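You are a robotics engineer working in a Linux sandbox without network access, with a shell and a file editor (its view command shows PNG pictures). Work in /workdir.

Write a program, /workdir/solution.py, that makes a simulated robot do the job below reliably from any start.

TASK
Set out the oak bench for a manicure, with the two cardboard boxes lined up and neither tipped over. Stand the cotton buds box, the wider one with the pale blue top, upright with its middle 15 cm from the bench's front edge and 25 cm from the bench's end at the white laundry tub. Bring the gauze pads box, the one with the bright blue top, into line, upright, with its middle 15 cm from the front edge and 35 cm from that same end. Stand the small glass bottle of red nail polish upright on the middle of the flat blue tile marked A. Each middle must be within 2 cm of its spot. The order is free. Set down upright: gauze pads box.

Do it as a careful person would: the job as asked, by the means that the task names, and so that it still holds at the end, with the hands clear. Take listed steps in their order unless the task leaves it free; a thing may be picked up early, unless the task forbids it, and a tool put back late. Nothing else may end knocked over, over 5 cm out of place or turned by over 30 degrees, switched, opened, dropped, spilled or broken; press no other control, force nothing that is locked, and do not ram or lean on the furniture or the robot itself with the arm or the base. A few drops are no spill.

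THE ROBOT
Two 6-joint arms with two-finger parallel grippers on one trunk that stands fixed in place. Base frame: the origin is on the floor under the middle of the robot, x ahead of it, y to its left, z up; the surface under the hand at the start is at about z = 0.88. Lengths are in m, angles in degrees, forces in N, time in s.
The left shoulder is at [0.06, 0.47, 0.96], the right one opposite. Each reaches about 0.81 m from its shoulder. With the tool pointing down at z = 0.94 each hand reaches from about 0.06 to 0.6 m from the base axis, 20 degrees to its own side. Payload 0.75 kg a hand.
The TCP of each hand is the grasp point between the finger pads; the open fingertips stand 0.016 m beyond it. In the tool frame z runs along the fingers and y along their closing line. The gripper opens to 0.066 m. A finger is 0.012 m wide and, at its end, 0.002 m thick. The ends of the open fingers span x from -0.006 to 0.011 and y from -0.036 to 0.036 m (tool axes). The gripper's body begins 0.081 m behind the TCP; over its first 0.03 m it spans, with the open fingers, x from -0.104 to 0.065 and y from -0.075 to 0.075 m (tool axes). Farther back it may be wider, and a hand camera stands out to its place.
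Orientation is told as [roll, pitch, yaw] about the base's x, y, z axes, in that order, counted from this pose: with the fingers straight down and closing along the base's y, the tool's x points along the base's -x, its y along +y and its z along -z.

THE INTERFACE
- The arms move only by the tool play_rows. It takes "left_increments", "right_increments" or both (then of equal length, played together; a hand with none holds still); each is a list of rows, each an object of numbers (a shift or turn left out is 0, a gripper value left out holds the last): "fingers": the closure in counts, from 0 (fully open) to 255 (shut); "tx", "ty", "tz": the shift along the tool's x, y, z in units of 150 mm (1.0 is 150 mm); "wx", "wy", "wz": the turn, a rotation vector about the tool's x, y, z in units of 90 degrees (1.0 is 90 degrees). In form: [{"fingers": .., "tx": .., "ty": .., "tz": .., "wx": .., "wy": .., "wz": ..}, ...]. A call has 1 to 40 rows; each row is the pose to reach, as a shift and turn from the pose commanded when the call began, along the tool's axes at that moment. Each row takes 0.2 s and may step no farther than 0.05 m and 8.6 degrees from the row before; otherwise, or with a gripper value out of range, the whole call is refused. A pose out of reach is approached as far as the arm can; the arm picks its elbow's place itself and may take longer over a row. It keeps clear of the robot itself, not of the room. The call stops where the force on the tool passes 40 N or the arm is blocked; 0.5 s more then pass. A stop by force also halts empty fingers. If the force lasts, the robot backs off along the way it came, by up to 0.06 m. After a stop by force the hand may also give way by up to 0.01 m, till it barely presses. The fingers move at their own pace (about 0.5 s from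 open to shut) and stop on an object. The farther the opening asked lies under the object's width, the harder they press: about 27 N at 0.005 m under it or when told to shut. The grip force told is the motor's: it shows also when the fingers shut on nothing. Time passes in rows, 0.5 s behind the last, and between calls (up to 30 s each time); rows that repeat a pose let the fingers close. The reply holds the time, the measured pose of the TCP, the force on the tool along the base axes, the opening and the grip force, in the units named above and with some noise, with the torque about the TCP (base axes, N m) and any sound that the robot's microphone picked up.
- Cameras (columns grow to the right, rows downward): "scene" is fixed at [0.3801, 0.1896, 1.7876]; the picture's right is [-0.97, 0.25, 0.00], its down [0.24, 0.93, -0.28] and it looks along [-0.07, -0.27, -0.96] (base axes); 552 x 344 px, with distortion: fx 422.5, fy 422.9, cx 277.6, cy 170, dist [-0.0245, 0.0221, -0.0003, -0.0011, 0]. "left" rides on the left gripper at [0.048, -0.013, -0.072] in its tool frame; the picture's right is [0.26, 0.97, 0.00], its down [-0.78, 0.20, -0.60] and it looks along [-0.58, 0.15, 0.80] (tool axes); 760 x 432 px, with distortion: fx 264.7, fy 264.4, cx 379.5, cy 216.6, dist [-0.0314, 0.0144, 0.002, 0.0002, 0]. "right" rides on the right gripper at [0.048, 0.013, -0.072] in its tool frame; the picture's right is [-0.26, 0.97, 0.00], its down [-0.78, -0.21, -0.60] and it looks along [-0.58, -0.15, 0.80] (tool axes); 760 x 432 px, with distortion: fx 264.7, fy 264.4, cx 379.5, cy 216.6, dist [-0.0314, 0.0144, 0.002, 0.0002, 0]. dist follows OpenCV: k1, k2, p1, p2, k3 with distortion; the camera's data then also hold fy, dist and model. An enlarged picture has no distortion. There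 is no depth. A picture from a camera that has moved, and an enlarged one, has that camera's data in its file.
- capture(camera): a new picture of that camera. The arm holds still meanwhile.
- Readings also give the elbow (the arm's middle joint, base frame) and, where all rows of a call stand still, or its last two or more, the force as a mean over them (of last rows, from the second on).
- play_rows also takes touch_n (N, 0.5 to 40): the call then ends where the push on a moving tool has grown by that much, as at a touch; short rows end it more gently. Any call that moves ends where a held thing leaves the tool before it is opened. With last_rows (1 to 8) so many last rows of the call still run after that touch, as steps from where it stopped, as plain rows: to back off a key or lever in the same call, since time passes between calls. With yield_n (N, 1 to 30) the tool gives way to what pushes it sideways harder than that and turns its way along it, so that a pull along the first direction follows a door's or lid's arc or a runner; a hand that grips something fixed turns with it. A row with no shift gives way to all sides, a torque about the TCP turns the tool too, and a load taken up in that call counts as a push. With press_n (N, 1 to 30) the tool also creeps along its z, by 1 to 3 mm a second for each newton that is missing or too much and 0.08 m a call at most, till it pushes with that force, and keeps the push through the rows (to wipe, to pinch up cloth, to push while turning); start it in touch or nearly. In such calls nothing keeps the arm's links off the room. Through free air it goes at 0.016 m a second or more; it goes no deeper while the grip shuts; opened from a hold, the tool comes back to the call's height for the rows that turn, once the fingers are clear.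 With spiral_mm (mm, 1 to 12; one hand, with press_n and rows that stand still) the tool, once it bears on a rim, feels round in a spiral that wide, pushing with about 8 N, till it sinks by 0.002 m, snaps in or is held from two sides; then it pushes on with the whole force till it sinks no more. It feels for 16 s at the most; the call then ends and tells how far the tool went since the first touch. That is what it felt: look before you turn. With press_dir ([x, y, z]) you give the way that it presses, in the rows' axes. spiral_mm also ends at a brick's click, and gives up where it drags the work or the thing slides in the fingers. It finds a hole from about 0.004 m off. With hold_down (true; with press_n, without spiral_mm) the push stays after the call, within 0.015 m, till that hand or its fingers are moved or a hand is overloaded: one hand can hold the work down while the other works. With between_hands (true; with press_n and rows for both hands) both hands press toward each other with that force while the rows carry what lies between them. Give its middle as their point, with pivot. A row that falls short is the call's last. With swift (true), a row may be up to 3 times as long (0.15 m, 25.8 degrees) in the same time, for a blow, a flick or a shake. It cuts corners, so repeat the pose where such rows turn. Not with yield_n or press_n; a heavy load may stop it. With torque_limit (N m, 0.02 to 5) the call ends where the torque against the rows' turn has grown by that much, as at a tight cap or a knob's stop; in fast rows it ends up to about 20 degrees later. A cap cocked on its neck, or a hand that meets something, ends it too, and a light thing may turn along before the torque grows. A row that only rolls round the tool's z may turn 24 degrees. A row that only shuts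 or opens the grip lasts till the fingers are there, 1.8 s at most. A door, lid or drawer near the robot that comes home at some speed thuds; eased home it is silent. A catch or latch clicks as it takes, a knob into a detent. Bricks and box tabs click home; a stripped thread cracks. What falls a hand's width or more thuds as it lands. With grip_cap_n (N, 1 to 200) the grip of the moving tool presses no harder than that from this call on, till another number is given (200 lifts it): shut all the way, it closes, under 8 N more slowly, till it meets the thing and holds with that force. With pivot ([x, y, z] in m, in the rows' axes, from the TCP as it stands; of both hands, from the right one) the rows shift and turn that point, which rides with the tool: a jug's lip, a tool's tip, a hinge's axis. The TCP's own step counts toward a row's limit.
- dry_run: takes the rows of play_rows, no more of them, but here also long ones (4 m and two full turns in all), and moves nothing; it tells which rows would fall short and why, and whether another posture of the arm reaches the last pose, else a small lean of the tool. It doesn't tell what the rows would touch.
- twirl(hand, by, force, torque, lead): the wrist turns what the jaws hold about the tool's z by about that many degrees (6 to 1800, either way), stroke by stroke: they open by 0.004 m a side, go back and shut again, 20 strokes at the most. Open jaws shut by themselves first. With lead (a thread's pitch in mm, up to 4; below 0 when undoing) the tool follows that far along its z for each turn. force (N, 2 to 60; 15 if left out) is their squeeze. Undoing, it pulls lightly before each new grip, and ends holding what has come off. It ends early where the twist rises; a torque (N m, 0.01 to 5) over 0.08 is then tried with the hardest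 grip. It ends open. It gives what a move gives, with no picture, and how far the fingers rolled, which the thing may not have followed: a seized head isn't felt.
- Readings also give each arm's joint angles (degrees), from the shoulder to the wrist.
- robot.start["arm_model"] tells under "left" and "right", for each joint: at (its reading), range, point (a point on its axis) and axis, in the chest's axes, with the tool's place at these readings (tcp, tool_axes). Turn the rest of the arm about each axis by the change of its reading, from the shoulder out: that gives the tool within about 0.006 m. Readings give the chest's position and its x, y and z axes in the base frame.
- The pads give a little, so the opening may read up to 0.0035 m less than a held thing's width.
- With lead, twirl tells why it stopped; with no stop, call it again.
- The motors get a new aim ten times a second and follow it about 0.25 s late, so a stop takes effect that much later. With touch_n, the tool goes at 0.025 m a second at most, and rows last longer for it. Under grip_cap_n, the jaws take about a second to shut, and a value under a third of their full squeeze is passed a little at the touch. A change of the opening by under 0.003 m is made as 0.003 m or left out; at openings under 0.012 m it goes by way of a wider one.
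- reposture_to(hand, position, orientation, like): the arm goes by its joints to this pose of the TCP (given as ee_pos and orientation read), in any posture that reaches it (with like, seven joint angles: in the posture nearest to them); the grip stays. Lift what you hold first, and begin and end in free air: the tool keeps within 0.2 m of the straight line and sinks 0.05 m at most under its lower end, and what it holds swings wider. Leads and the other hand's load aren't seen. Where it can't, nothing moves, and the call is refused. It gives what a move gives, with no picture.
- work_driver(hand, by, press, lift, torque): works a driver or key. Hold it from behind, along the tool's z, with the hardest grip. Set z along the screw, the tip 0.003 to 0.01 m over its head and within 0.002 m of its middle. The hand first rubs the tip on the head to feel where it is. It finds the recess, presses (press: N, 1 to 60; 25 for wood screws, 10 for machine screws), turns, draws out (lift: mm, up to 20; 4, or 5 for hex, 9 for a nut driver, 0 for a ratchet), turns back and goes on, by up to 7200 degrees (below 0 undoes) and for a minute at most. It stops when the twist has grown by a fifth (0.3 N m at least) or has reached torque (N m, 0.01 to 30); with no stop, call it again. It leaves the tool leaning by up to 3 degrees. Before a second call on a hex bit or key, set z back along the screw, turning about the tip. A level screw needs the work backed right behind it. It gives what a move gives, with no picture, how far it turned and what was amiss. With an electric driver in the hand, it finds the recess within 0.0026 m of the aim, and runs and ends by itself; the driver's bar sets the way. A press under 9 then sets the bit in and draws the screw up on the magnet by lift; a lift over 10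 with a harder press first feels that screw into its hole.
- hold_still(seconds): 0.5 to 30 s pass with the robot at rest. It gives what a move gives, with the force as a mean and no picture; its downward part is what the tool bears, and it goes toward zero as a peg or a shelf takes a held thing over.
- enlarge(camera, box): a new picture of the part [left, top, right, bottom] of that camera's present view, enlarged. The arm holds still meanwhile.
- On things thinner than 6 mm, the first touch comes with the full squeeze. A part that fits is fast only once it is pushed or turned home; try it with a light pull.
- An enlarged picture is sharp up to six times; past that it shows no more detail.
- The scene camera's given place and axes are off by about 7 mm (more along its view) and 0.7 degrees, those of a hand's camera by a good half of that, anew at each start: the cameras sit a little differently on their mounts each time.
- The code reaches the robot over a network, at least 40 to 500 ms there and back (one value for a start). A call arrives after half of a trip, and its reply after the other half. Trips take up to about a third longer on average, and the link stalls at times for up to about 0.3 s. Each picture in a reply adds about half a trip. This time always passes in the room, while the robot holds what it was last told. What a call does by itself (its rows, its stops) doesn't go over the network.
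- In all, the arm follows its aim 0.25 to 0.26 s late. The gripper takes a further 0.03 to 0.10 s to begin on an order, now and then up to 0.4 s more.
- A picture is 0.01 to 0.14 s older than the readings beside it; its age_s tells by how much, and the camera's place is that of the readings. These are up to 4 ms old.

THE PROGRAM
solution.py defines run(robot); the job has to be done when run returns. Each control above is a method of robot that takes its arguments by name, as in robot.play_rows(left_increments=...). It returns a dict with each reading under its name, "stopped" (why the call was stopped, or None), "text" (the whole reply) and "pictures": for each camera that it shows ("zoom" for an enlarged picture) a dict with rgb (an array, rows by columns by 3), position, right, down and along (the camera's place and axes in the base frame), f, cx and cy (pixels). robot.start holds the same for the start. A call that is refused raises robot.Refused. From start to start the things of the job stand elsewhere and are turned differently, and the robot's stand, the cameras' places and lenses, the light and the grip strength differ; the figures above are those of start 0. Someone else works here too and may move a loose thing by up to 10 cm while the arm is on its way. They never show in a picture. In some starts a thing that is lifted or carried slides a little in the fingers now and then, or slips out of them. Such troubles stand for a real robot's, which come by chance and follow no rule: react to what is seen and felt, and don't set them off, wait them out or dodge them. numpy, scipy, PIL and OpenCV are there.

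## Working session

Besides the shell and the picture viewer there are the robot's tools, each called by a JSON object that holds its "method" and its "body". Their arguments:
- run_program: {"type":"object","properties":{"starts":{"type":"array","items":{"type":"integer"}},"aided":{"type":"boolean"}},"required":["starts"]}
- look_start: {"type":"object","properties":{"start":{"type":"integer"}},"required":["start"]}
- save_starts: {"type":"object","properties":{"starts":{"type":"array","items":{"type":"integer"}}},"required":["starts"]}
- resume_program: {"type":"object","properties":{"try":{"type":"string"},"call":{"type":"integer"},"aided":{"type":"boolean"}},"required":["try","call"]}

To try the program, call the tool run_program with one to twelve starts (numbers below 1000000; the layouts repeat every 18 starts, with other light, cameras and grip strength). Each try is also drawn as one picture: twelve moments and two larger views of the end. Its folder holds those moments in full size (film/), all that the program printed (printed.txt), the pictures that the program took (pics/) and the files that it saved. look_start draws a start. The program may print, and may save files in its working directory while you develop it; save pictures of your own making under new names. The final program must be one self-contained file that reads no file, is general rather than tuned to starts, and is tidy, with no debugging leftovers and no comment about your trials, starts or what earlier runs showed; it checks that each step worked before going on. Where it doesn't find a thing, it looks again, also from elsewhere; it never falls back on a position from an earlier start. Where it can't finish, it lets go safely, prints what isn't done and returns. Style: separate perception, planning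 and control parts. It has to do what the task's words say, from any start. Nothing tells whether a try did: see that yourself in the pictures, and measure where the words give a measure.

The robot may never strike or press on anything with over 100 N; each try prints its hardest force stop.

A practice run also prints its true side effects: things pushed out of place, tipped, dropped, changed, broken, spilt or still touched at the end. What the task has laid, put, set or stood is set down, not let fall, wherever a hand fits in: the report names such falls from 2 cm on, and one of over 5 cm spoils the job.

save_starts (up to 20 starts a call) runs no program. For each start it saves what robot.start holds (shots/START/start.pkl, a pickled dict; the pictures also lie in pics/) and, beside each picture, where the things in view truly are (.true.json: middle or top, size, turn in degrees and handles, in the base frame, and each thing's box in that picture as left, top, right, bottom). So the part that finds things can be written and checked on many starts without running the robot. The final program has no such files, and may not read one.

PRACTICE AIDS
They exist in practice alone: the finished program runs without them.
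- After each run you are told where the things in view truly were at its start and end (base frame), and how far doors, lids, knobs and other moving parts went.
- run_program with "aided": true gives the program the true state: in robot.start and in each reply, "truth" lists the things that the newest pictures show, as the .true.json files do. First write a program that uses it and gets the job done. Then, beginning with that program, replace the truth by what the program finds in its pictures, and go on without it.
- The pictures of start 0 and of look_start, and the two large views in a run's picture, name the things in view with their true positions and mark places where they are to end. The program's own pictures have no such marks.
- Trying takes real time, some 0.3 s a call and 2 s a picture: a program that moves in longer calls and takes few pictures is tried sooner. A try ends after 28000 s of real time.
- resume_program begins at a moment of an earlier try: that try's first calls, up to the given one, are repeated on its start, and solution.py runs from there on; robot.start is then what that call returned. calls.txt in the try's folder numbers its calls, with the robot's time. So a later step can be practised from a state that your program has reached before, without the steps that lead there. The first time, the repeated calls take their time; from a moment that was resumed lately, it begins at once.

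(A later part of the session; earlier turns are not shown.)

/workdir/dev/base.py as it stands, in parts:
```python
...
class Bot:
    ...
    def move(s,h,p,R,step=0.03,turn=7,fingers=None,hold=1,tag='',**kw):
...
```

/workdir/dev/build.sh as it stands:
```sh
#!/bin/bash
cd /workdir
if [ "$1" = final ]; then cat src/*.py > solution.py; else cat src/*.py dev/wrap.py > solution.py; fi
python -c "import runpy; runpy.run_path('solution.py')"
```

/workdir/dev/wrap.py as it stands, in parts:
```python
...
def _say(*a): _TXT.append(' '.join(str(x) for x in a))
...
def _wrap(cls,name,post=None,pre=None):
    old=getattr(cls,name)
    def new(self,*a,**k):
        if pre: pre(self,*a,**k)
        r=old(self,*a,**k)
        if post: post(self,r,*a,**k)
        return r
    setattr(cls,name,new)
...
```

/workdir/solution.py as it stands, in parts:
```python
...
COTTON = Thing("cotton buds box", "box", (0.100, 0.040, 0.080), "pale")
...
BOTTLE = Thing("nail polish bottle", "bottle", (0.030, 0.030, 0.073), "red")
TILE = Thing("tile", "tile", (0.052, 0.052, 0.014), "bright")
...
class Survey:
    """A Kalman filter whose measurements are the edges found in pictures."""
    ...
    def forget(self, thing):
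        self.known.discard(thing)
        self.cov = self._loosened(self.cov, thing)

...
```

{"method": "run_program", "body": {"starts": [50,97,98,99,100,101,102,103,104,105,106,107]}}

```text
start 50: the program ran to its end; ended at 154 s after 107 calls; force stops 0; side effects: none; picture: runs/026_start50/film.png
truly, at the start (base frame, m): cotton buds box middle [0.408, 0.029, 0.92], turned -90.0 degrees; gauze pads box middle [0.351, 0.098, 0.922], turned -90.0 degrees; nail polish bottle middle [0.526, -0.15, 0.915], turned -90.0 degrees; bath letter tile middle [0.557, -0.053, 0.887], turned -148.0 degrees; lid middle [0.577, 0.67, 1.008], turned -30.0 degrees; lid middle [0.565, 0.75, 1.008], turned -50.0 degrees; bottle teat middle [0.52, 0.58, 0.898], turned -90.0 degrees; baby bottle middle [0.577, 0.67, 0.938], turned -30.0 degrees; baby bottle middle [0.565, 0.75, 0.938], turned -50.0 degrees; lid middle [0.526, -0.15, 0.937], turned -90.0 degrees; baby dummy middle [0.595, 0.59, 0.898], turned -60.0 degrees; baby bottle middle [0.577, 0.84, 0.938], turned -70.0 degrees; baby muslin middle [0.361, 0.949, 0.881], its own corners [[0.195, 1.096, 0.88], [0.214, 0.794, 0.883], [0.517, 0.807, 0.881], [0.499, 1.109, 0.882]], 100% lying open; baby bottle middle [0.565, 0.92, 0.938], turned -90.0 degrees; tablet tin lid middle [0.575, 0.38, 0.919], turned to -0.0 degrees (shut 0.0, open 125.0); tablet tin middle [0.575, 0.38, 0.897], turned -94.0 degrees
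truly, at the end (base frame, m): cotton buds box middle [0.361, -0.206, 0.92], turned -91.0 degrees; gauze pads box middle [0.361, -0.099, 0.922], turned -92.0 degrees; nail polish bottle middle [0.556, -0.055, 0.929], turned -86.0 degrees; bath letter tile middle [0.558, -0.052, 0.887], turned -149.0 degrees; washing sponge middle [0.565, 0.28, 0.897]
truly, parts that move: tablet tin lid turns from 0 (shut) to 125 (open) degrees: -0 at the start, -0 to -0 on the way, -0 at the end; kettle switch turns from 0 (shut) to 14 (open) degrees: 0 at the start, 0 to 0 on the way, 0 at the end; label printer print button slides from 0 (shut) to 2 (open) mm: -0 at the start, -0 to -0 on the way, -0 at the end; label printer power button slides from 0 (shut) to 2 (open) mm: -0 at the start, -0 to -0 on the way, -0 at the end; kettle lid turns from 0 (shut) to 82 (open) degrees: -0 at the start, -0 to -0 on the way, -0 at the end; label tape cover turns from 0 (shut) to 105 (open) degrees: -0 at the start, -0 to -0 on the way, -0 at the end; ultraviolet sanitiser start button slides from 0 (shut) to 2 (open) mm: -0 at the start, -0 to -0 on the way, -0 at the end; ultraviolet sanitiser door turns from 0 (shut) to 110 (open) degrees: 0 at the start, 0 to 0 on the way, 0 at the end
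Setback: the cotton buds box no longer shows where the fingers took it.

start 97: the program ran to its end; ended at 132 s after 84 calls; force stops 0; side effects: none; picture: runs/026_start97/film.png
truly, at the start (base frame, m): cotton buds box middle [0.394, 0.091, 0.92], turned -90.0 degrees; gauze pads box middle [0.384, 0.231, 0.922], turned -90.0 degrees; nail polish bottle middle [0.494, -0.1, 0.915], turned -90.0 degrees; bath letter tile middle [0.493, -0.016, 0.887], turned -43.0 degrees; lid middle [0.494, -0.1, 0.937], turned -90.0 degrees; baby bib middle [0.572, 0.173, 0.881], its own corners [[0.48, 0.078, 0.881], [0.647, 0.067, 0.881], [0.66, 0.263, 0.881], [0.493, 0.274, 0.881]], 100% lying open; washing sponge middle [0.565, 0.33, 0.897]; ultraviolet sanitiser start button middle [0.704, 0.198, 1.073], slid to -0.0 (shut 0.0, open 0.002); tablet tin lid middle [0.575, 0.43, 0.919], turned to -0.0 degrees (shut 0.0, open 125.0); ultraviolet sanitiser door middle [0.699, 0.258, 0.97], turned to 0.0 degrees (shut 0.0, open 110.0); tablet tin middle [0.575, 0.43, 0.897], turned -94.0 degrees; kettle switch middle [0.683, -0.277, 0.918], turned to 0.0 degrees (shut 0.0, open 14.0); label printer print button middle [0.732, -0.043, 0.936], slid to -0.0 (shut 0.0, open 0.002); label printer power button middle [0.732, 0.023, 0.936], slid to -0.0 (shut 0.0, open 0.002)
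truly, at the end (base frame, m): cotton buds box middle [0.359, -0.168, 0.92], turned -88.0 degrees; gauze pads box middle [0.359, -0.057, 0.922], turned -91.0 degrees; nail polish bottle middle [0.493, -0.014, 0.929], turned -84.0 degrees; bath letter tile middle [0.494, -0.015, 0.887], turned -43.0 degrees; washing sponge middle [0.565, 0.33, 0.897]
truly, parts that move: ultraviolet sanitiser start button slides from 0 (shut) to 2 (open) mm: -0 at the start, -0 to -0 on the way, -0 at the end; tablet tin lid turns from 0 (shut) to 125 (open) degrees: -0 at the start, -0 to -0 on the way, -0 at the end; ultraviolet sanitiser door turns from 0 (shut) to 110 (open) degrees: 0 at the start, 0 to 0 on the way, 0 at the end; kettle switch turns from 0 (shut) to 14 (open) degrees: 0 at the start, 0 to 0 on the way, 0 at the end; label printer print button slides from 0 (shut) to 2 (open) mm: -0 at the start, -0 to -0 on the way, -0 at the end; label printer power button slides from 0 (shut) to 2 (open) mm: -0 at the start, -0 to -0 on the way, -0 at the end; kettle lid turns from 0 (shut) to 82 (open) degrees: -0 at the start, -0 to -0 on the way, -0 at the end; label tape cover turns from 0 (shut) to 105 (open) degrees: -0 at the start, -0 to -0 on the way, -0 at the end

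start 98: the program ran to its end; ended at 196 s after 102 calls; force stops 0; side effects: none; picture: runs/026_start98/film.png
truly, at the start (base frame, m): cotton buds box middle [0.394, 0.146, 0.92], turned -90.0 degrees; oak bench top [0.55, 0.55, 0.88], turned -90.0 degrees; gauze pads box middle [0.351, 0.287, 0.922], turned -90.0 degrees; nail polish bottle middle [0.51, -0.05, 0.915], turned -90.0 degrees; bath letter tile middle [0.584, 0.069, 0.887], turned -74.0 degrees; lid middle [0.51, -0.05, 0.937], turned -90.0 degrees; baby bib middle [0.572, 0.223, 0.881], its own corners [[0.48, 0.128, 0.881], [0.647, 0.117, 0.881], [0.661, 0.313, 0.881], [0.493, 0.324, 0.881]], 100% lying open; kettle switch middle [0.683, -0.228, 0.918], turned to 0.0 degrees (shut 0.0, open 14.0); washing sponge middle [0.565, 0.38, 0.897]; ultraviolet sanitiser start button middle [0.704, 0.248, 1.073], slid to -0.0 (shut 0.0, open 0.002); label printer print button middle [0.732, 0.007, 0.936], slid to -0.0 (shut 0.0, open 0.002); label printer power button middle [0.732, 0.073, 0.936], slid to -0.0 (shut 0.0, open 0.002)
truly, at the end (base frame, m): cotton buds box middle [0.36, -0.12, 0.92], turned -91.0 degrees; oak bench top [0.55, 0.55, 0.88], turned -90.0 degrees; gauze pads box middle [0.363, -0.01, 0.922], turned -90.0 degrees; nail polish bottle middle [0.585, 0.069, 0.929], turned -78.0 degrees; bath letter tile middle [0.584, 0.069, 0.887], turned -74.0 degrees; tablet tin lid middle [0.575, 0.48, 0.919], turned to -0.0 degrees (shut 0.0, open 125.0); tablet tin middle [0.575, 0.48, 0.897], turned -94.0 degrees; bottle teat middle [0.52, 0.68, 0.898], turned -90.0 degrees; teething ring middle [0.565, 0.595, 0.887], turned -90.0 degrees; washing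 sponge middle [0.565, 0.38, 0.897]; baby dummy middle [0.595, 0.69, 0.898], turned -60.0 degrees; baby bottle middle [0.577, 0.77, 0.938], turned -30.0 degrees
truly, parts that move: kettle switch turns from 0 (shut) to 14 (open) degrees: 0 at the start, 0 to 0 on the way, 0 at the end; ultraviolet sanitiser start button slides from 0 (shut) to 2 (open) mm: -0 at the start, -0 to -0 on the way, -0 at the end; label printer print button slides from 0 (shut) to 2 (open) mm: -0 at the start, -0 to -0 on the way, -0 at the end; label printer power button slides from 0 (shut) to 2 (open) mm: -0 at the start, -0 to -0 on the way, -0 at the end; tablet tin lid turns from 0 (shut) to 125 (open) degrees: -0 at the start, -0 to -0 on the way, -0 at the end; label tape cover turns from 0 (shut) to 105 (open) degrees: -0 at the start, -0 to -0 on the way, -0 at the end; kettle lid turns from 0 (shut) to 82 (open) degrees: -0 at the start, -0 to -0 on the way, -0 at the end; ultraviolet sanitiser door turns from 0 (shut) to 110 (open) degrees: 0 at the start, 0 to 0 on the way, 0 at the end
Setback: the cotton buds box is no longer where it was.

start 99: the program ran to its end; ended at 122 s after 84 calls; force stops 0; side effects: none; picture: runs/026_start99/film.png
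truly, at the start (base frame, m): cotton buds box middle [0.392, -0.018, 0.92], turned -90.0 degrees; oak bench top [0.55, 0.4, 0.88], turned -90.0 degrees; gauze pads box middle [0.354, 0.107, 0.922], turned -90.0 degrees; nail polish bottle middle [0.51, -0.2, 0.915], turned -90.0 degrees; bath letter tile middle [0.586, -0.14, 0.887], turned -145.0 degrees; lid middle [0.51, -0.2, 0.937], turned -90.0 degrees; baby bib middle [0.572, 0.073, 0.881], its own corners [[0.48, -0.022, 0.881], [0.647, -0.033, 0.881], [0.66, 0.163, 0.881], [0.493, 0.174, 0.881]], 100% lying open; washing sponge middle [0.565, 0.23, 0.897]; tablet tin lid middle [0.575, 0.33, 0.919], turned to -0.0 degrees (shut 0.0, open 125.0); kettle switch middle [0.683, -0.378, 0.918], turned to 0.0 degrees (shut 0.0, open 14.0); tablet tin middle [0.575, 0.33, 0.897], turned -94.0 degrees; ultraviolet sanitiser door middle [0.699, 0.158, 0.97], turned to 0.0 degrees (shut 0.0, open 110.0)
truly, at the end (base frame, m): cotton buds box middle [0.359, -0.265, 0.92], turned -90.0 degrees; gauze pads box middle [0.362, -0.159, 0.922], turned -90.0 degrees; nail polish bottle middle [0.585, -0.139, 0.929], turned -90.0 degrees; bath letter tile middle [0.586, -0.14, 0.887], turned -145.0 degrees
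truly, parts that move: tablet tin lid turns from 0 (shut) to 125 (open) degrees: -0 at the start, -0 to -0 on the way, -0 at the end; kettle switch turns from 0 (shut) to 14 (open) degrees: 0 at the start, 0 to 0 on the way, 0 at the end; ultraviolet sanitiser door turns from 0 (shut) to 110 (open) degrees: 0 at the start, 0 to 0 on the way, 0 at the end; label printer print button slides from 0 (shut) to 2 (open) mm: -0 at the start, -0 to -0 on the way, -0 at the end; label printer power button slides from 0 (shut) to 2 (open) mm: -0 at the start, -0 to -0 on the way, -0 at the end; kettle lid turns from 0 (shut) to 82 (open) degrees: -0 at the start, -0 to -0 on the way, -0 at the end; label tape cover turns from 0 (shut) to 105 (open) degrees: -0 at the start, -0 to -0 on the way, -0 at the end; formula maker start button slides from 0 (shut) to 2 (open) mm: -0 at the start, -0 to -0 on the way, -0 at the end

start 100: the program ran to its end; ended at 185 s after 120 calls; force stops 0; side effects: none; picture: runs/026_start100/film.png
truly, at the start (base frame, m): cotton buds box middle [0.429, 0.04, 0.92], turned -90.0 degrees; oak bench top [0.55, 0.45, 0.88], turned -90.0 degrees; gauze pads box middle [0.377, 0.174, 0.922], turned -90.0 degrees; nail polish bottle middle [0.51, -0.17, 0.915], turned -90.0 degrees; bath letter tile middle [0.554, -0.044, 0.887], turned 53.0 degrees; lid middle [0.51, -0.17, 0.937], turned -90.0 degrees; lid middle [0.565, 0.75, 1.008], turned -50.0 degrees; lid middle [0.577, 0.67, 1.008], turned -30.0 degrees; bottle teat middle [0.52, 0.58, 0.898], turned -90.0 degrees; baby bottle middle [0.565, 0.75, 0.938], turned -50.0 degrees; baby bottle middle [0.577, 0.67, 0.938], turned -30.0 degrees; baby bottle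 middle [0.577, 0.84, 0.938], turned -70.0 degrees; baby dummy middle [0.595, 0.59, 0.898], turned -60.0 degrees; baby muslin middle [0.361, 0.949, 0.881], its own corners [[0.195, 1.096, 0.88], [0.214, 0.794, 0.883], [0.517, 0.807, 0.881], [0.499, 1.109, 0.882]], 100% lying open; teething ring middle [0.565, 0.495, 0.887], turned -90.0 degrees; baby bottle middle [0.565, 0.92, 0.938], turned -90.0 degrees
truly, at the end (base frame, m): cotton buds box middle [0.363, -0.218, 0.92], turned -91.0 degrees; oak bench top [0.55, 0.45, 0.88], turned -90.0 degrees; gauze pads box middle [0.364, -0.112, 0.922], turned -91.0 degrees; nail polish bottle middle [0.554, -0.044, 0.929], turned -68.0 degrees; bath letter tile middle [0.555, -0.044, 0.887], turned 53.0 degrees; bottle teat middle [0.52, 0.58, 0.898], turned -90.0 degrees; lid middle [0.577, 0.67, 1.008], turned -30.0 degrees; teething ring middle [0.565, 0.495, 0.887], turned -90.0 degrees; tablet tin lid middle [0.575, 0.38, 0.919], turned to -0.0 degrees (shut 0.0, open 125.0); tablet tin middle [0.575, 0.38, 0.897], turned -94.0 degrees; baby bottle middle [0.577, 0.67, 0.938], turned -30.0 degrees; lid middle [0.565, 0.75, 1.008], turned -50.0 degrees; baby dummy middle [0.595, 0.59, 0.898], turned -60.0 degrees; washing sponge middle [0.565, 0.28, 0.897]; baby bottle middle [0.565, 0.75, 0.938], turned -50.0 degrees
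truly, parts that move: tablet tin lid turns from 0 (shut) to 125 (open) degrees: -0 at the start, -0 to -0 on the way, -0 at the end; kettle switch turns from 0 (shut) to 14 (open) degrees: 0 at the start, 0 to 0 on the way, 0 at the end; label printer print button slides from 0 (shut) to 2 (open) mm: -0 at the start, -0 to -0 on the way, -0 at the end; label printer power button slides from 0 (shut) to 2 (open) mm: -0 at the start, -0 to -0 on the way, -0 at the end; kettle lid turns from 0 (shut) to 82 (open) degrees: -0 at the start, -0 to -0 on the way, -0 at the end; label tape cover turns from 0 (shut) to 105 (open) degrees: -0 at the start, -0 to -0 on the way, -0 at the end; ultraviolet sanitiser start button slides from 0 (shut) to 2 (open) mm: -0 at the start, -0 to -0 on the way, -0 at the end; ultraviolet sanitiser door turns from 0 (shut) to 110 (open) degrees: 0 at the start, 0 to 0 on the way, 0 at the end
Setback: the cotton buds box no longer shows where the fingers took it.
Setback: the gauze pads box no longer shows where the fingers took it.

start 101: the program ran to its end; ended at 183 s after 110 calls; force stops 0; side effects: none; picture: runs/026_start101/film.png
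truly, at the start (base frame, m): cotton buds box middle [0.448, 0.115, 0.92], turned -90.0 degrees; gauze pads box middle [0.439, 0.238, 0.922], turned -90.0 degrees; nail polish bottle middle [0.55, -0.1, 0.915], turned -90.0 degrees; bath letter tile middle [0.625, 0.024, 0.887], turned -52.0 degrees; lid middle [0.55, -0.1, 0.937], turned -90.0 degrees; baby bib middle [0.622, 0.173, 0.881], its own corners [[0.53, 0.078, 0.881], [0.697, 0.067, 0.881], [0.71, 0.263, 0.881], [0.543, 0.274, 0.881]], 100% lying open; washing sponge middle [0.615, 0.33, 0.897]; tablet tin lid middle [0.625, 0.43, 0.919], turned to -0.0 degrees (shut 0.0, open 125.0); tablet tin middle [0.625, 0.43, 0.897], turned -94.0 degrees; ultraviolet sanitiser start button middle [0.754, 0.198, 1.073], slid to -0.0 (shut 0.0, open 0.002)
truly, at the end (base frame, m): cotton buds box middle [0.408, -0.157, 0.92], turned -90.0 degrees; gauze pads box middle [0.408, -0.054, 0.922], turned -92.0 degrees; nail polish bottle middle [0.625, 0.022, 0.929], turned -40.0 degrees; bath letter tile middle [0.626, 0.025, 0.887], turned -52.0 degrees; washing sponge middle [0.615, 0.33, 0.897]
truly, parts that move: tablet tin lid turns from 0 (shut) to 125 (open) degrees: -0 at the start, -0 to -0 on the way, -0 at the end; ultraviolet sanitiser start button slides from 0 (shut) to 2 (open) mm: -0 at the start, -0 to -0 on the way, -0 at the end; label printer print button slides from 0 (shut) to 2 (open) mm: -0 at the start, -0 to -0 on the way, -0 at the end; label printer power button slides from 0 (shut) to 2 (open) mm: -0 at the start, -0 to -0 on the way, -0 at the end; kettle switch turns from 0 (shut) to 14 (open) degrees: 0 at the start, 0 to 0 on the way, 0 at the end; label tape cover turns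 from 0 (shut) to 105 (open) degrees: -0 at the start, -0 to -0 on the way, -0 at the end; kettle lid turns from 0 (shut) to 82 (open) degrees: -0 at the start, -0 to -0 on the way, -0 at the end; ultraviolet sanitiser door turns from 0 (shut) to 110 (open) degrees: 0 at the start, 0 to 0 on the way, 0 at the end

start 102: the program ran to its end; ended at 188 s after 104 calls; force stops 0; side effects: none; picture: runs/026_start102/film.png
truly, at the start (base frame, m): cotton buds box middle [0.403, 0.081, 0.92], turned -90.0 degrees; oak bench top [0.55, 0.5, 0.88], turned -90.0 degrees; gauze pads box middle [0.389, 0.2, 0.922], turned -90.0 degrees; nail polish bottle middle [0.51, -0.122, 0.915], turned -90.0 degrees; bath letter tile middle [0.493, 0.012, 0.887], turned 137.0 degrees; lid middle [0.51, -0.122, 0.937], turned -90.0 degrees; baby bib middle [0.572, 0.173, 0.881], its own corners [[0.48, 0.078, 0.881], [0.647, 0.067, 0.881], [0.66, 0.263, 0.881], [0.493, 0.274, 0.881]], 100% lying open; washing sponge middle [0.565, 0.33, 0.897]
truly, at the end (base frame, m): cotton buds box middle [0.359, -0.164, 0.92], turned -89.0 degrees; oak bench top [0.55, 0.5, 0.88], turned -90.0 degrees; gauze pads box middle [0.361, -0.058, 0.922], turned -90.0 degrees; nail polish bottle middle [0.492, 0.012, 0.929], turned -79.0 degrees; bath letter tile middle [0.493, 0.012, 0.887], turned 137.0 degrees; bottle teat middle [0.52, 0.63, 0.898], turned -90.0 degrees; tablet tin lid middle [0.575, 0.43, 0.919], turned to -0.0 degrees (shut 0.0, open 125.0); teething ring middle [0.565, 0.545, 0.887], turned -90.0 degrees; tablet tin middle [0.575, 0.43, 0.897], turned -94.0 degrees; lid middle [0.577, 0.72, 1.008], turned -30.0 degrees; washing sponge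 middle [0.565, 0.33, 0.897]; baby dummy middle [0.595, 0.64, 0.898], turned -60.0 degrees; baby bottle middle [0.577, 0.72, 0.938], turned -30.0 degrees; lid middle [0.565, 0.8, 1.008], turned -50.0 degrees; baby bottle middle [0.565, 0.8, 0.938], turned -50.0 degrees
truly, parts that move: tablet tin lid turns from 0 (shut) to 125 (open) degrees: -0 at the start, -0 to -0 on the way, -0 at the end; kettle switch turns from 0 (shut) to 14 (open) degrees: 0 at the start, 0 to 0 on the way, 0 at the end; label printer print button slides from 0 (shut) to 2 (open) mm: -0 at the start, -0 to -0 on the way, -0 at the end; label printer power button slides from 0 (shut) to 2 (open) mm: -0 at the start, -0 to -0 on the way, -0 at the end; label tape cover turns from 0 (shut) to 105 (open) degrees: -0 at the start, -0 to -0 on the way, -0 at the end; kettle lid turns from 0 (shut) to 82 (open) degrees: -0 at the start, -0 to -0 on the way, -0 at the end; ultraviolet sanitiser start button slides from 0 (shut) to 2 (open) mm: -0 at the start, -0 to -0 on the way, -0 at the end; ultraviolet sanitiser door turns from 0 (shut) to 110 (open) degrees: 0 at the start, 0 to 0 on the way, 0 at the end
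Setback: the cotton buds box does not show in front of the hand.

start 103: the program ran to its end; ended at 205 s after 119 calls; force stops 0; side effects: none; picture: runs/026_start103/film.png
truly, at the start (base frame, m): cotton buds box middle [0.417, 0.029, 0.92], turned -90.0 degrees; oak bench top [0.55, 0.45, 0.88], turned -90.0 degrees; gauze pads box middle [0.357, 0.171, 0.922], turned -90.0 degrees; nail polish bottle middle [0.51, -0.169, 0.915], turned -90.0 degrees; bath letter tile middle [0.558, -0.037, 0.887], turned 26.0 degrees; lid middle [0.51, -0.169, 0.937], turned -90.0 degrees; baby bib middle [0.572, 0.123, 0.881], its own corners [[0.48, 0.028, 0.881], [0.647, 0.017, 0.881], [0.66, 0.213, 0.881], [0.493, 0.224, 0.881]], 100% lying open; washing sponge middle [0.565, 0.28, 0.897]; ultraviolet sanitiser start button middle [0.704, 0.148, 1.073], slid to -0.0 (shut 0.0, open 0.002); tablet tin lid middle [0.575, 0.38, 0.919], turned to -0.0 degrees (shut 0.0, open 125.0)
truly, at the end (base frame, m): cotton buds box middle [0.364, -0.215, 0.92], turned -90.0 degrees; oak bench top [0.55, 0.45, 0.88], turned -90.0 degrees; gauze pads box middle [0.367, -0.106, 0.922], turned -90.0 degrees; nail polish bottle middle [0.561, -0.036, 0.929], turned -66.0 degrees; bath letter tile middle [0.558, -0.037, 0.887], turned 26.0 degrees; teething ring middle [0.565, 0.495, 0.887], turned -90.0 degrees; tablet tin lid middle [0.575, 0.38, 0.919], turned to -0.0 degrees (shut 0.0, open 125.0); tablet tin middle [0.575, 0.38, 0.897], turned -94.0 degrees; washing sponge middle [0.565, 0.28, 0.897]
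truly, parts that move: ultraviolet sanitiser start button slides from 0 (shut) to 2 (open) mm: -0 at the start, -0 to -0 on the way, -0 at the end; tablet tin lid turns from 0 (shut) to 125 (open) degrees: -0 at the start, -0 to -0 on the way, -0 at the end; kettle switch turns from 0 (shut) to 14 (open) degrees: 0 at the start, 0 to 0 on the way, 0 at the end; label printer print button slides from 0 (shut) to 2 (open) mm: -0 at the start, -0 to -0 on the way, -0 at the end; label printer power button slides from 0 (shut) to 2 (open) mm: -0 at the start, -0 to -0 on the way, -0 at the end; kettle lid turns from 0 (shut) to 82 (open) degrees: -0 at the start, -0 to -0 on the way, -0 at the end; label tape cover turns from 0 (shut) to 105 (open) degrees: -0 at the start, -0 to -0 on the way, -0 at the end; ultraviolet sanitiser door turns from 0 (shut) to 110 (open) degrees: 0 at the start, 0 to 0 on the way, 0 at the end
Setback: the gauze pads box no longer shows where the fingers took it.
Setback: the gauze pads box no longer shows where the fingers took it.

start 104: the program ran to its end; ended at 178 s after 98 calls; force stops 0; side effects: none; picture: runs/026_start104/film.png
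truly, at the start (base frame, m): cotton buds box middle [0.408, 0.029, 0.92], turned -90.0 degrees; oak bench top [0.55, 0.45, 0.88], turned -90.0 degrees; gauze pads box middle [0.351, 0.098, 0.922], turned -90.0 degrees; nail polish bottle middle [0.526, -0.15, 0.915], turned -90.0 degrees; bath letter tile middle [0.557, -0.053, 0.887], turned -148.0 degrees; lid middle [0.577, 0.67, 1.008], turned -30.0 degrees; lid middle [0.565, 0.75, 1.008], turned -50.0 degrees; bottle teat middle [0.52, 0.58, 0.898], turned -90.0 degrees; baby bottle middle [0.577, 0.67, 0.938], turned -30.0 degrees; baby bottle middle [0.565, 0.75, 0.938], turned -50.0 degrees; lid middle [0.526, -0.15, 0.937], turned -90.0 degrees; baby dummy middle [0.595, 0.59, 0.898], turned -60.0 degrees; baby bottle middle [0.577, 0.84, 0.938], turned -70.0 degrees; teething ring middle [0.565, 0.495, 0.887], turned -90.0 degrees; baby muslin middle [0.361, 0.949, 0.881], its own corners [[0.195, 1.096, 0.88], [0.214, 0.794, 0.883], [0.517, 0.807, 0.881], [0.499, 1.109, 0.882]], 100% lying open; baby bottle middle [0.565, 0.92, 0.938], turned -90.0 degrees
truly, at the end (base frame, m): cotton buds box middle [0.362, -0.21, 0.92], turned -92.0 degrees; oak bench top [0.55, 0.45, 0.88], turned -90.0 degrees; gauze pads box middle [0.36, -0.107, 0.922], turned -90.0 degrees; nail polish bottle middle [0.556, -0.053, 0.929], turned -84.0 degrees; bath letter tile middle [0.557, -0.053, 0.887], turned -148.0 degrees; bottle teat middle [0.52, 0.58, 0.898], turned -90.0 degrees; teething ring middle [0.565, 0.495, 0.887], turned -90.0 degrees; tablet tin lid middle [0.575, 0.38, 0.919], turned to -0.0 degrees (shut 0.0, open 125.0); tablet tin middle [0.575, 0.38, 0.897], turned -94.0 degrees; washing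 sponge middle [0.565, 0.28, 0.897]
truly, parts that move: kettle switch turns from 0 (shut) to 14 (open) degrees: 0 at the start, 0 to 0 on the way, 0 at the end; tablet tin lid turns from 0 (shut) to 125 (open) degrees: -0 at the start, -0 to -0 on the way, -0 at the end; label printer print button slides from 0 (shut) to 2 (open) mm: -0 at the start, -0 to -0 on the way, -0 at the end; label printer power button slides from 0 (shut) to 2 (open) mm: -0 at the start, -0 to -0 on the way, -0 at the end; label tape cover turns from 0 (shut) to 105 (open) degrees: -0 at the start, -0 to -0 on the way, -0 at the end; kettle lid turns from 0 (shut) to 82 (open) degrees: -0 at the start, -0 to -0 on the way, -0 at the end; ultraviolet sanitiser start button slides from 0 (shut) to 2 (open) mm: -0 at the start, -0 to -0 on the way, -0 at the end; ultraviolet sanitiser door turns from 0 (shut) to 110 (open) degrees: 0 at the start, 0 to 0 on the way, 0 at the end
Setback: the gauze pads box no longer shows where the fingers took it.

start 105: the program ran to its end; ended at 163 s after 108 calls; force stops 0; side effects: none; picture: runs/026_start105/film.png
truly, at the start (base frame, m): cotton buds box middle [0.421, 0.046, 0.92], turned -90.0 degrees; gauze pads box middle [0.374, 0.182, 0.922], turned -90.0 degrees; nail polish bottle middle [0.51, -0.131, 0.915], turned -90.0 degrees; bath letter tile middle [0.528, -0.055, 0.887], turned 101.0 degrees; lid middle [0.51, -0.131, 0.937], turned -90.0 degrees; baby bib middle [0.572, 0.123, 0.881], its own corners [[0.48, 0.028, 0.881], [0.647, 0.017, 0.881], [0.661, 0.213, 0.881], [0.493, 0.224, 0.881]], 100% lying open; washing sponge middle [0.565, 0.28, 0.897]; ultraviolet sanitiser door middle [0.699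, 0.208, 0.97], turned to 0.0 degrees (shut 0.0, open 110.0); tablet tin lid middle [0.575, 0.38, 0.919], turned to -0.0 degrees (shut 0.0, open 125.0); tablet tin middle [0.575, 0.38, 0.897], turned -94.0 degrees; label printer power button middle [0.732, -0.027, 0.936], slid to -0.0 (shut 0.0, open 0.002); kettle switch middle [0.683, -0.328, 0.918], turned to 0.0 degrees (shut 0.0, open 14.0); label printer print button middle [0.732, -0.093, 0.936], slid to -0.0 (shut 0.0, open 0.002)
truly, at the end (base frame, m): cotton buds box middle [0.359, -0.208, 0.92], turned -90.0 degrees; gauze pads box middle [0.363, -0.102, 0.922], turned -91.0 degrees; nail polish bottle middle [0.526, -0.055, 0.929], turned -86.0 degrees; bath letter tile middle [0.529, -0.054, 0.887], turned 101.0 degrees; washing sponge middle [0.565, 0.28, 0.897]
truly, parts that move: ultraviolet sanitiser door turns from 0 (shut) to 110 (open) degrees: 0 at the start, 0 to 0 on the way, 0 at the end; tablet tin lid turns from 0 (shut) to 125 (open) degrees: -0 at the start, -0 to -0 on the way, -0 at the end; label printer power button slides from 0 (shut) to 2 (open) mm: -0 at the start, -0 to -0 on the way, -0 at the end; kettle switch turns from 0 (shut) to 14 (open) degrees: 0 at the start, 0 to 0 on the way, 0 at the end; label printer print button slides from 0 (shut) to 2 (open) mm: -0 at the start, -0 to -0 on the way, -0 at the end; label tape cover turns from 0 (shut) to 105 (open) degrees: -0 at the start, -0 to -0 on the way, -0 at the end; kettle lid turns from 0 (shut) to 82 (open) degrees: -0 at the start, -0 to -0 on the way, -0 at the end; ultraviolet sanitiser start button slides from 0 (shut) to 2 (open) mm: -0 at the start, -0 to -0 on the way, -0 at the end
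Setback: the cotton buds box is no longer where it was.
Setback: the cotton buds box no longer shows where the fingers took it.

start 106: the program ran to its end; ended at 170 s after 110 calls; force stops 0; side effects: none; picture: runs/026_start106/film.png
truly, at the start (base frame, m): cotton buds box middle [0.454, 0.177, 0.92], turned -90.0 degrees; oak bench top [0.6, 0.6, 0.88], turned -90.0 degrees; gauze pads box middle [0.433, 0.316, 0.922], turned -90.0 degrees; nail polish bottle middle [0.548, 0.0, 0.915], turned -90.0 degrees; bath letter tile middle [0.639, 0.123, 0.887], turned 158.0 degrees; baby bib middle [0.622, 0.273, 0.881], its own corners [[0.53, 0.178, 0.881], [0.697, 0.167, 0.881], [0.71, 0.363, 0.881], [0.543, 0.374, 0.881]], 100% lying open; washing sponge middle [0.615, 0.43, 0.897]; lid middle [0.548, 0.0, 0.937], turned -90.0 degrees; tablet tin lid middle [0.625, 0.53, 0.919], turned to -0.0 degrees (shut 0.0, open 125.0); tablet tin middle [0.625, 0.53, 0.897], turned -94.0 degrees; ultraviolet sanitiser door middle [0.749, 0.358, 0.97], turned to 0.0 degrees (shut 0.0, open 110.0); label printer power button middle [0.782, 0.123, 0.936], slid to -0.0 (shut 0.0, open 0.002); teething ring middle [0.615, 0.645, 0.887], turned -90.0 degrees; ultraviolet sanitiser middle [0.845, 0.36, 0.987], turned -90.0 degrees
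truly, at the end (base frame, m): cotton buds box middle [0.409, -0.063, 0.92], turned -90.0 degrees; oak bench top [0.6, 0.6, 0.88], turned -90.0 degrees; gauze pads box middle [0.41, 0.037, 0.922], turned -91.0 degrees; nail polish bottle middle [0.637, 0.122, 0.929], turned -79.0 degrees; bath letter tile middle [0.64, 0.122, 0.887], turned 157.0 degrees; tablet tin lid middle [0.625, 0.53, 0.919], turned to -0.0 degrees (shut 0.0, open 125.0); washing sponge middle [0.615, 0.43, 0.897]; tablet tin middle [0.625, 0.53, 0.897], turned -94.0 degrees; teething ring middle [0.615, 0.645, 0.887], turned -90.0 degrees; bottle teat middle [0.57, 0.73, 0.898], turned -90.0 degrees
truly, parts that move: tablet tin lid turns from 0 (shut) to 125 (open) degrees: -0 at the start, -0 to -0 on the way, -0 at the end; ultraviolet sanitiser door turns from 0 (shut) to 110 (open) degrees: 0 at the start, 0 to 0 on the way, 0 at the end; label printer power button slides from 0 (shut) to 2 (open) mm: -0 at the start, -0 to -0 on the way, -0 at the end; label printer print button slides from 0 (shut) to 2 (open) mm: -0 at the start, -0 to -0 on the way, -0 at the end; kettle switch turns from 0 (shut) to 14 (open) degrees: 0 at the start, 0 to 0 on the way, 0 at the end; label tape cover turns from 0 (shut) to 105 (open) degrees: -0 at the start, -0 to -0 on the way, -0 at the end; kettle lid turns from 0 (shut) to 82 (open) degrees: -0 at the start, -0 to -0 on the way, -0 at the end

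start 107: the program ran to its end; ended at 156 s after 88 calls; force stops 0; side effects: none; picture: runs/026_start107/film.png
truly, at the start (base frame, m): cotton buds box middle [0.409, 0.011, 0.92], turned -90.0 degrees; oak bench top [0.55, 0.4, 0.88], turned -90.0 degrees; gauze pads box middle [0.39, 0.138, 0.922], turned -90.0 degrees; nail polish bottle middle [0.51, -0.2, 0.915], turned -90.0 degrees; bath letter tile middle [0.486, -0.117, 0.887], turned -23.0 degrees; lid middle [0.51, -0.2, 0.937], turned -90.0 degrees; baby bib middle [0.572, 0.073, 0.881], its own corners [[0.48, -0.022, 0.881], [0.647, -0.033, 0.881], [0.66, 0.163, 0.881], [0.493, 0.174, 0.881]], 100% lying open; washing sponge middle [0.565, 0.23, 0.897]; tablet tin lid middle [0.575, 0.33, 0.919], turned to -0.0 degrees (shut 0.0, open 125.0); ultraviolet sanitiser door middle [0.699, 0.158, 0.97], turned to 0.0 degrees (shut 0.0, open 110.0); tablet tin middle [0.575, 0.33, 0.897], turned -94.0 degrees
truly, at the end (base frame, m): cotton buds box middle [0.357, -0.262, 0.92], turned -89.0 degrees; gauze pads box middle [0.357, -0.158, 0.922], turned -90.0 degrees; nail polish bottle middle [0.487, -0.116, 0.929], turned -82.0 degrees; bath letter tile middle [0.486, -0.117, 0.887], turned -23.0 degrees; lid middle [0.487, -0.116, 0.951], turned -82.0 degrees
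truly, parts that move: tablet tin lid turns from 0 (shut) to 125 (open) degrees: -0 at the start, -0 to -0 on the way, -0 at the end; ultraviolet sanitiser door turns from 0 (shut) to 110 (open) degrees: 0 at the start, 0 to 0 on the way, 0 at the end; kettle switch turns from 0 (shut) to 14 (open) degrees: 0 at the start, 0 to 0 on the way, 0 at the end; label printer print button slides from 0 (shut) to 2 (open) mm: -0 at the start, -0 to -0 on the way, -0 at the end; label printer power button slides from 0 (shut) to 2 (open) mm: -0 at the start, -0 to -0 on the way, -0 at the end; kettle lid turns from 0 (shut) to 82 (open) degrees: -0 at the start, -0 to -0 on the way, -0 at the end; label tape cover turns from 0 (shut) to 105 (open) degrees: -0 at the start, -0 to -0 on the way, -0 at the end; bottle warmer dial turns from -60 (shut) to 60 (open) degrees: -60 at the start, -60 to -60 on the way, -60 at the end
```

```bash
cd /workdir && cat > dev/inject.py <<'EOF'


# ---- fault injection (dev only) ----
_F={'blind':False,'tile':0,'err':0}
_st=Survey._sight_thing
def _st2(self,view,thing):
    if thing is TILE and _F['blind']: return None,True
    return _st(self,view,thing)
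Survey._sight_thing=_st2
def _pre_grasp(self,move):
    if move.thing is BOTTLE and not _F['tile']:
        _F['tile']=1; _F['blind']=True; self.survey.forget(TILE); _say('INJECT tile lost')
_wrap(Job,'grasp',pre=_pre_grasp)
_wrap(Job,'survey_bench',pre=lambda s:_F.update(blind=False))
def _pre_red(self,move):
    if move.thing is COTTON:
        _F['err']+=1
        if _F['err']==2: _say('INJECT error'); raise ValueError('injected')
_wrap(Planner,'redirected',pre=_pre_red)
EOF
cat src/*.py dev/wrap.py dev/inject.py > solution.py; python -c "import runpy; runpy.run_path('solution.py')"
```

```text
(no output)
```

{"method": "run_program", "body": {"starts": [50,6]}}

```text
start 50: the program ran to its end; ended at 194 s after 127 calls; force stops 0; side effects: none; picture: runs/027_start50/film.png
truly, at the start (base frame, m): cotton buds box middle [0.408, 0.029, 0.92], turned -90.0 degrees; gauze pads box middle [0.351, 0.098, 0.922], turned -90.0 degrees; nail polish bottle middle [0.526, -0.15, 0.915], turned -90.0 degrees; bath letter tile middle [0.557, -0.053, 0.887], turned -148.0 degrees; lid middle [0.577, 0.67, 1.008], turned -30.0 degrees; lid middle [0.565, 0.75, 1.008], turned -50.0 degrees; bottle teat middle [0.52, 0.58, 0.898], turned -90.0 degrees; baby bottle middle [0.577, 0.67, 0.938], turned -30.0 degrees; baby bottle middle [0.565, 0.75, 0.938], turned -50.0 degrees; lid middle [0.526, -0.15, 0.937], turned -90.0 degrees; baby dummy middle [0.595, 0.59, 0.898], turned -60.0 degrees; baby bottle middle [0.577, 0.84, 0.938], turned -70.0 degrees; baby muslin middle [0.361, 0.949, 0.881], its own corners [[0.195, 1.096, 0.88], [0.214, 0.794, 0.883], [0.517, 0.807, 0.881], [0.499, 1.109, 0.882]], 100% lying open; baby bottle middle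 [0.565, 0.92, 0.938], turned -90.0 degrees; tablet tin lid middle [0.575, 0.38, 0.919], turned to -0.0 degrees (shut 0.0, open 125.0); tablet tin middle [0.575, 0.38, 0.897], turned -94.0 degrees
truly, at the end (base frame, m): cotton buds box middle [0.362, -0.21, 0.92], turned -92.0 degrees; gauze pads box middle [0.362, -0.105, 0.922], turned -90.0 degrees; nail polish bottle middle [0.555, -0.051, 0.929], turned -79.0 degrees; bath letter tile middle [0.557, -0.053, 0.887], turned -149.0 degrees; washing sponge middle [0.565, 0.28, 0.897]
truly, parts that move: tablet tin lid turns from 0 (shut) to 125 (open) degrees: -0 at the start, -0 to -0 on the way, -0 at the end; kettle switch turns from 0 (shut) to 14 (open) degrees: 0 at the start, 0 to 0 on the way, 0 at the end; label printer print button slides from 0 (shut) to 2 (open) mm: -0 at the start, -0 to -0 on the way, -0 at the end; label printer power button slides from 0 (shut) to 2 (open) mm: -0 at the start, -0 to -0 on the way, -0 at the end; kettle lid turns from 0 (shut) to 82 (open) degrees: -0 at the start, -0 to -0 on the way, -0 at the end; label tape cover turns from 0 (shut) to 105 (open) degrees: -0 at the start, -0 to -0 on the way, -0 at the end; formula maker start button slides from 0 (shut) to 2 (open) mm: -0 at the start, -0 to -0 on the way, -0 at the end; ultraviolet sanitiser start button slides from 0 (shut) to 2 (open) mm: -0 at the start, -0 to -0 on the way, -0 at the end
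Setback: the cotton buds box is no longer where it was.
ValueError: injected.

start 6: the program ran to its end; ended at 145 s after 93 calls; force stops 0; side effects: none; picture: runs/027_start6/film.png
truly, at the start (base frame, m): cotton buds box middle [0.409, 0.066, 0.92], turned -90.0 degrees; gauze pads box middle [0.355, 0.098, 0.922], turned -90.0 degrees; nail polish bottle middle [0.51, -0.17, 0.915], turned -90.0 degrees; bath letter tile middle [0.46, -0.073, 0.887], turned 135.0 degrees; lid middle [0.51, -0.17, 0.937], turned -90.0 degrees; baby bib middle [0.572, 0.123, 0.881], its own corners [[0.48, 0.028, 0.881], [0.647, 0.017, 0.881], [0.66, 0.213, 0.881], [0.493, 0.224, 0.881]], 100% lying open; washing sponge middle [0.565, 0.28, 0.897]; ultraviolet sanitiser start button middle [0.704, 0.148, 1.073], slid to -0.0 (shut 0.0, open 0.002)
truly, at the end (base frame, m): cotton buds box middle [0.404, 0.109, 0.92], turned -91.0 degrees; gauze pads box middle [0.355, 0.098, 0.922], turned -90.0 degrees; nail polish bottle middle [0.461, -0.074, 0.929], turned -60.0 degrees; bath letter tile middle [0.46, -0.073, 0.887], turned 135.0 degrees; bottle teat middle [0.52, 0.58, 0.898], turned -90.0 degrees; tablet tin lid middle [0.575, 0.38, 0.919], turned to -0.0 degrees (shut 0.0, open 125.0); baby bottle middle [0.577, 0.67, 0.938], turned -30.0 degrees; tablet tin middle [0.575, 0.38, 0.897], turned -94.0 degrees; washing sponge middle [0.565, 0.28, 0.897]; baby bottle middle [0.565, 0.75, 0.938], turned -50.0 degrees; lid middle [0.461, -0.074, 0.951], turned -60.0 degrees
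truly, parts that move: ultraviolet sanitiser start button slides from 0 (shut) to 2 (open) mm: -0 at the start, -0 to -0 on the way, -0 at the end; tablet tin lid turns from 0 (shut) to 125 (open) degrees: -0 at the start, -0 to -0 on the way, -0 at the end; kettle switch turns from 0 (shut) to 14 (open) degrees: 0 at the start, 0 to 0 on the way, 0 at the end; label printer print button slides from 0 (shut) to 2 (open) mm: -0 at the start, -0 to -0 on the way, -0 at the end; label printer power button slides from 0 (shut) to 2 (open) mm: -0 at the start, -0 to -0 on the way, -0 at the end; label tape cover turns from 0 (shut) to 105 (open) degrees: -0 at the start, -0 to -0 on the way, -0 at the end; kettle lid turns from 0 (shut) to 82 (open) degrees: -0 at the start, -0 to -0 on the way, -0 at the end; ultraviolet sanitiser door turns from 0 (shut) to 110 (open) degrees: 0 at the start, 0 to 0 on the way, 0 at the end
Setback: the nail polish bottle no longer shows where the fingers took it.
ValueError: injected.
Setback: the cotton buds box is no longer where it was.
Not done: the cotton buds box is not on its spot.
Not done: the gauze pads box is not on its spot.
```

```bash
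cd /workdir && dev/build.sh && grep -v "^     err" runs/027_start6/trace.txt | tail -62 | cut -c1-190; cat dev/t4.py
```

```text
  look31 right c e[3.3, -0.5, 6.7][2.4, 2.7, 0.9] B(0.218,-0.463,1) c(0.409,0.069,91) g(0.354,0.100,91) b(0.466,-0.073,36) t(0.464,-0.072,46)
GRASP
  #71 play r n2 t111.3 p[0.4063, 0.0441, 0.9312] o[-3.5, -32.3, 91.9] F[-6.1, -6.7, 1.7] w0.0389 g8.2  
  TAKEN [2.5, -0.0, -0.3]
CARRY
  #72 play r n5 t112.8 p[0.405, 0.0438, 0.9418] o[-3.1, -31.8, 91.8] F[0.3, 0.7, -10.2] w0.0389 g8.8  
  #73 play r n2 t113.8 p[0.405, 0.0438, 0.9484] o[-3.4, -32.0, 91.9] F[7.7, 8.0, -4.2] w0.0389 g8.9  
  look32 scene Fg e[1.3, 6.3, 20.7][-0.9, -0.4, 0.8] B(0.218,-0.463,1) g(0.354,0.100,91) b(0.466,-0.073,36) t(0.464,-0.072,46)
  HOLD [-0.9, 0.0, 0.1] [0.0, -0.3, -0.0]
  look33 right Fg e[3.0, -0.8, 7.3][2.7, 3.3, 1.1] B(0.218,-0.463,1) g(0.354,0.100,91) b(0.466,-0.072,36) t(0.464,-0.072,46)
  #76 play r n5 t116.1 p[0.4078, 0.0189, 0.9435] o[-4.0, -31.9, 92.5] F[16.8, 18.4, -0.2] w0.0389 g7.8  
  #77 play r n2 t117.0 p[0.4071, 0.0177, 0.9461] o[-4.0, -32.2, 91.9] F[16.4, 18.0, 0.1] w0.0389 g9.1  
  look34 scene Fg e[1.2, 6.4, 20.6][-0.9, -0.4, 0.8] B(0.218,-0.463,1) g(0.354,0.100,91) b(0.466,-0.072,36) t(0.464,-0.072,46)
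  HOLD [-0.9, 0.0, 0.1] [-0.0, -0.3, -0.0]
  look35 right Fg e[3.7, -0.7, 7.0][2.7, 3.2, 0.8] B(0.218,-0.463,1) g(0.354,0.100,91) b(0.466,-0.073,36) t(0.464,-0.072,46)
INJECT error
PRINT ValueError: injected.
Traceback (most recent call last):
  File "solution.py", line 1674, in do
    self.make(move)
    ~~~~~~~~~^^^^^^
  File "solution.py", line 1656, in make
    move = self.carry(move)
  File "solution.py", line 1705, in new
    r=old(self,*a,**k)
  File "solution.py", line 1595, in carry
    move = planner.redirected(move)
  File "solution.py", line 1704, in new
    if pre: pre(self,*a,**k)
            ~~~^^^^^^^^^^^^^
  File "solution.py", line 1753, in _pre_red
    if _F['err']==2: _say('INJECT error'); raise ValueError('injected')
                                           ^^^^^^^^^^^^^^^^^^^^^^^^^^^^
ValueError: injected

CLEAR_HANDS
SET_DOWN
  #80 play r n5 t119.1 p[0.4068, 0.0163, 0.9357] o[-3.8, -32.0, 91.8] F[3.5, 2.8, 5.9] w0.0389 g8.6  
  HOLD [-0.9, 0.0, 0.1] [-0.0, -0.1, -0.0]
  look36 right F e[3.7, -0.7, 6.8][2.6, 3.0, 0.8] B(0.218,-0.463,1) g(0.354,0.100,91) b(0.466,-0.073,36) t(0.464,-0.072,46)
  #82 play r n6 t121.3 p[0.4068, 0.0171, 0.9309] o[-3.8, -32.6, 91.7] F[1.1, -0.6, 9.4] w0.0389 g8.8  
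  #83 play r n2 t122.5 p[0.4074, 0.016, 0.9263] o[-4.0, -32.1, 91.9] F[2.7, 1.0, 5.5] w0.0659 g0.0  
  #84 play r n10 t125.1 p[0.4001, -0.0296, 1.0195] o[-4.4, -32.2, 92.2] F[-0.3, 1.0, -7.8] w0.0659 g0.1  
SURVEY_BENCH
  #85 play r n20 t129.7 p[0.2802, -0.4201, 1.1216] o[0.4, -0.1, 0.1] F[0.1, 0.4, -8.1] w0.0659 g0.1  
  look37 scene Fbcgt e[1.5, 7.3, 20.9][-1.0, -0.4, 0.8] B(0.218,-0.464,1) c(0.411,0.042,91) g(0.354,0.100,91) b(0.466,-0.073,47) t(0.464,-0.072,46)
PLAN cotton buds box right lean35 grip[-5.7, 0.0, 58.2] [0.411 0.042 1.593]->[ 0.363 -0.214  1.591] cost2.0 True
CLOSE_IN
  #87 play r n20 t134.7 p[0.409, -0.0134, 1.0173] o[-3.4, -32.1, 92.5] F[2.5, 2.8, 6.5] w0.0659 g0.1  
  look38 right Fcg e[3.7, -0.9, 8.5][2.8, 3.0, 1.6] B(0.218,-0.463,1) c(0.411,0.042,91) g(0.354,0.100,91) b(0.466,-0.073,48) t(0.464,-0.072,45)
  #89 play r n6 t136.8 p[0.4073, 0.0033, 0.9812] o[-3.3, -31.8, 91.2] F[-1.8, -3.7, 3.6] w0.0659 g0.0  
  look39 right Fc e[3.0, -0.9, 7.9][2.7, 2.9, 1.4] B(0.218,-0.463,1) c(0.401,0.111,91) g(0.354,0.100,91) b(0.466,-0.073,48) t(0.464,-0.072,45)
PRINT Setback: the cotton buds box is no longer where it was.
CLEAR_HANDS
  #91 play r n10 t139.9 p[0.4043, -0.0428, 1.0719] o[-3.6, -32.2, 91.1] F[-0.9, 0.1, -8.7] w0.0659 g0.1  
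SURVEY_BENCH
  #92 play r n19 t144.4 p[0.2777, -0.42, 1.118] o[0.1, 0.7, 0.0] F[9.7, 1.6, 7.6] w0.0659 g0.0  
  look40 scene Fbcgt e[1.4, 7.1, 20.6][-0.9, -0.4, 0.7] B(0.218,-0.463,1) c(0.403,0.112,90) g(0.354,0.100,90) b(0.466,-0.073,58) t(0.464,-0.072,46)
PLAN None
PRINT Not done: the cotton buds box is not on its spot.
PRINT Not done: the gauze pads box is not on its spot.
cpu 14.79300083
# planner under random displacement of one thing just before its pick
from t3 import *
from multiprocessing import Pool
CACHE={}
def setup(s):
    if s not in CACHE:
        d=start(s); S=Survey(Picture(d['pictures']['scene'])); pin(S,s); S.take_in(scene_view(S,d['pictures']['scene'],d)); CACHE[s]=(links(d),S.clutter)
    return CACHE[s]
def trial(k):
    rng=np.random.default_rng(k); s=k%18; L,cl=setup(s); T=tposes(s); bench=T.pop(BENCH)
    victim=[COTTON,GAUZE,BOTTLE,COTTON,GAUZE,BOTTLE,TILE][rng.integers(7)]; done=False; out=[]; bad=False; worst=0
    for n in range(10):
        undone=[t for t in ORDER if not is_set_out(t,T,bench,.012)]
        if not undone: break
        P=Planner(L,dict(T),bench,cl,[]); m=P.next_move(undone)
        if m is None: out.append('STUCK'); bad=True; break
        if not done and (m.thing is victim or victim is TILE):
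            done=True
            for _ in range(100):
                a=rng.uniform(0,7); p=T[victim]+[*(rng.uniform(.04,.1)*np.array([np.cos(a),np.sin(a)])),rng.uniform(-.35,.35)]
                if P._gap(standing(p).to_base(thing_points(victim)),(victim,))>.01 and bench[0]+.05<p[0]<bench[0]+.44: break
            T[victim]=p; out.append(f'[{short([victim])}->{p[0]:.3f},{p[1]:.3f},{p[2]/DEGREE:.0f}]'); continue
        way=P.carry_way(m,m.start)
        pts=np.vstack([thing_points(m.thing),m.grip.to_base(hand_points(m.thing.size[1]))])
        gap=min(P._gap(f.to_base(pts),(m.thing,)) for f in way); st=max(L[m.hand].strain(f@m.grip,True) for f in way)
        bad|=gap<.003 or np.isinf(st)
        out.append(f"{short([m.thing])}{m.hand[0].upper()} l{lean(m.grip):.0f} o{m.grip.origin[0]*1e3:.0f} c{m.cost:.0f} g{gap*1e3:.0f} s{st:.0f}"+('' if m.to_goal else f' via({m.end[0]:.2f},{m.end[1]:.2f})'))
        T[m.thing]=m.end
    else: bad=True; out.append('LOOP')
    return k,bad,' | '.join(out)
if __name__=='__main__':
    a,b=map(int,sys.argv[1:3])
    with Pool() as p: R=p.map(trial,range(a,b))
    for k,bad,o in R:
        if bad: print(k,k%18,o[-200:])
    print(sum(r[1] for r in R),'bad of',len(R),'stuck',sum('STUCK' in r[2] for r in R),'loop',sum('LOOP' in r[2] for r in R))
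```

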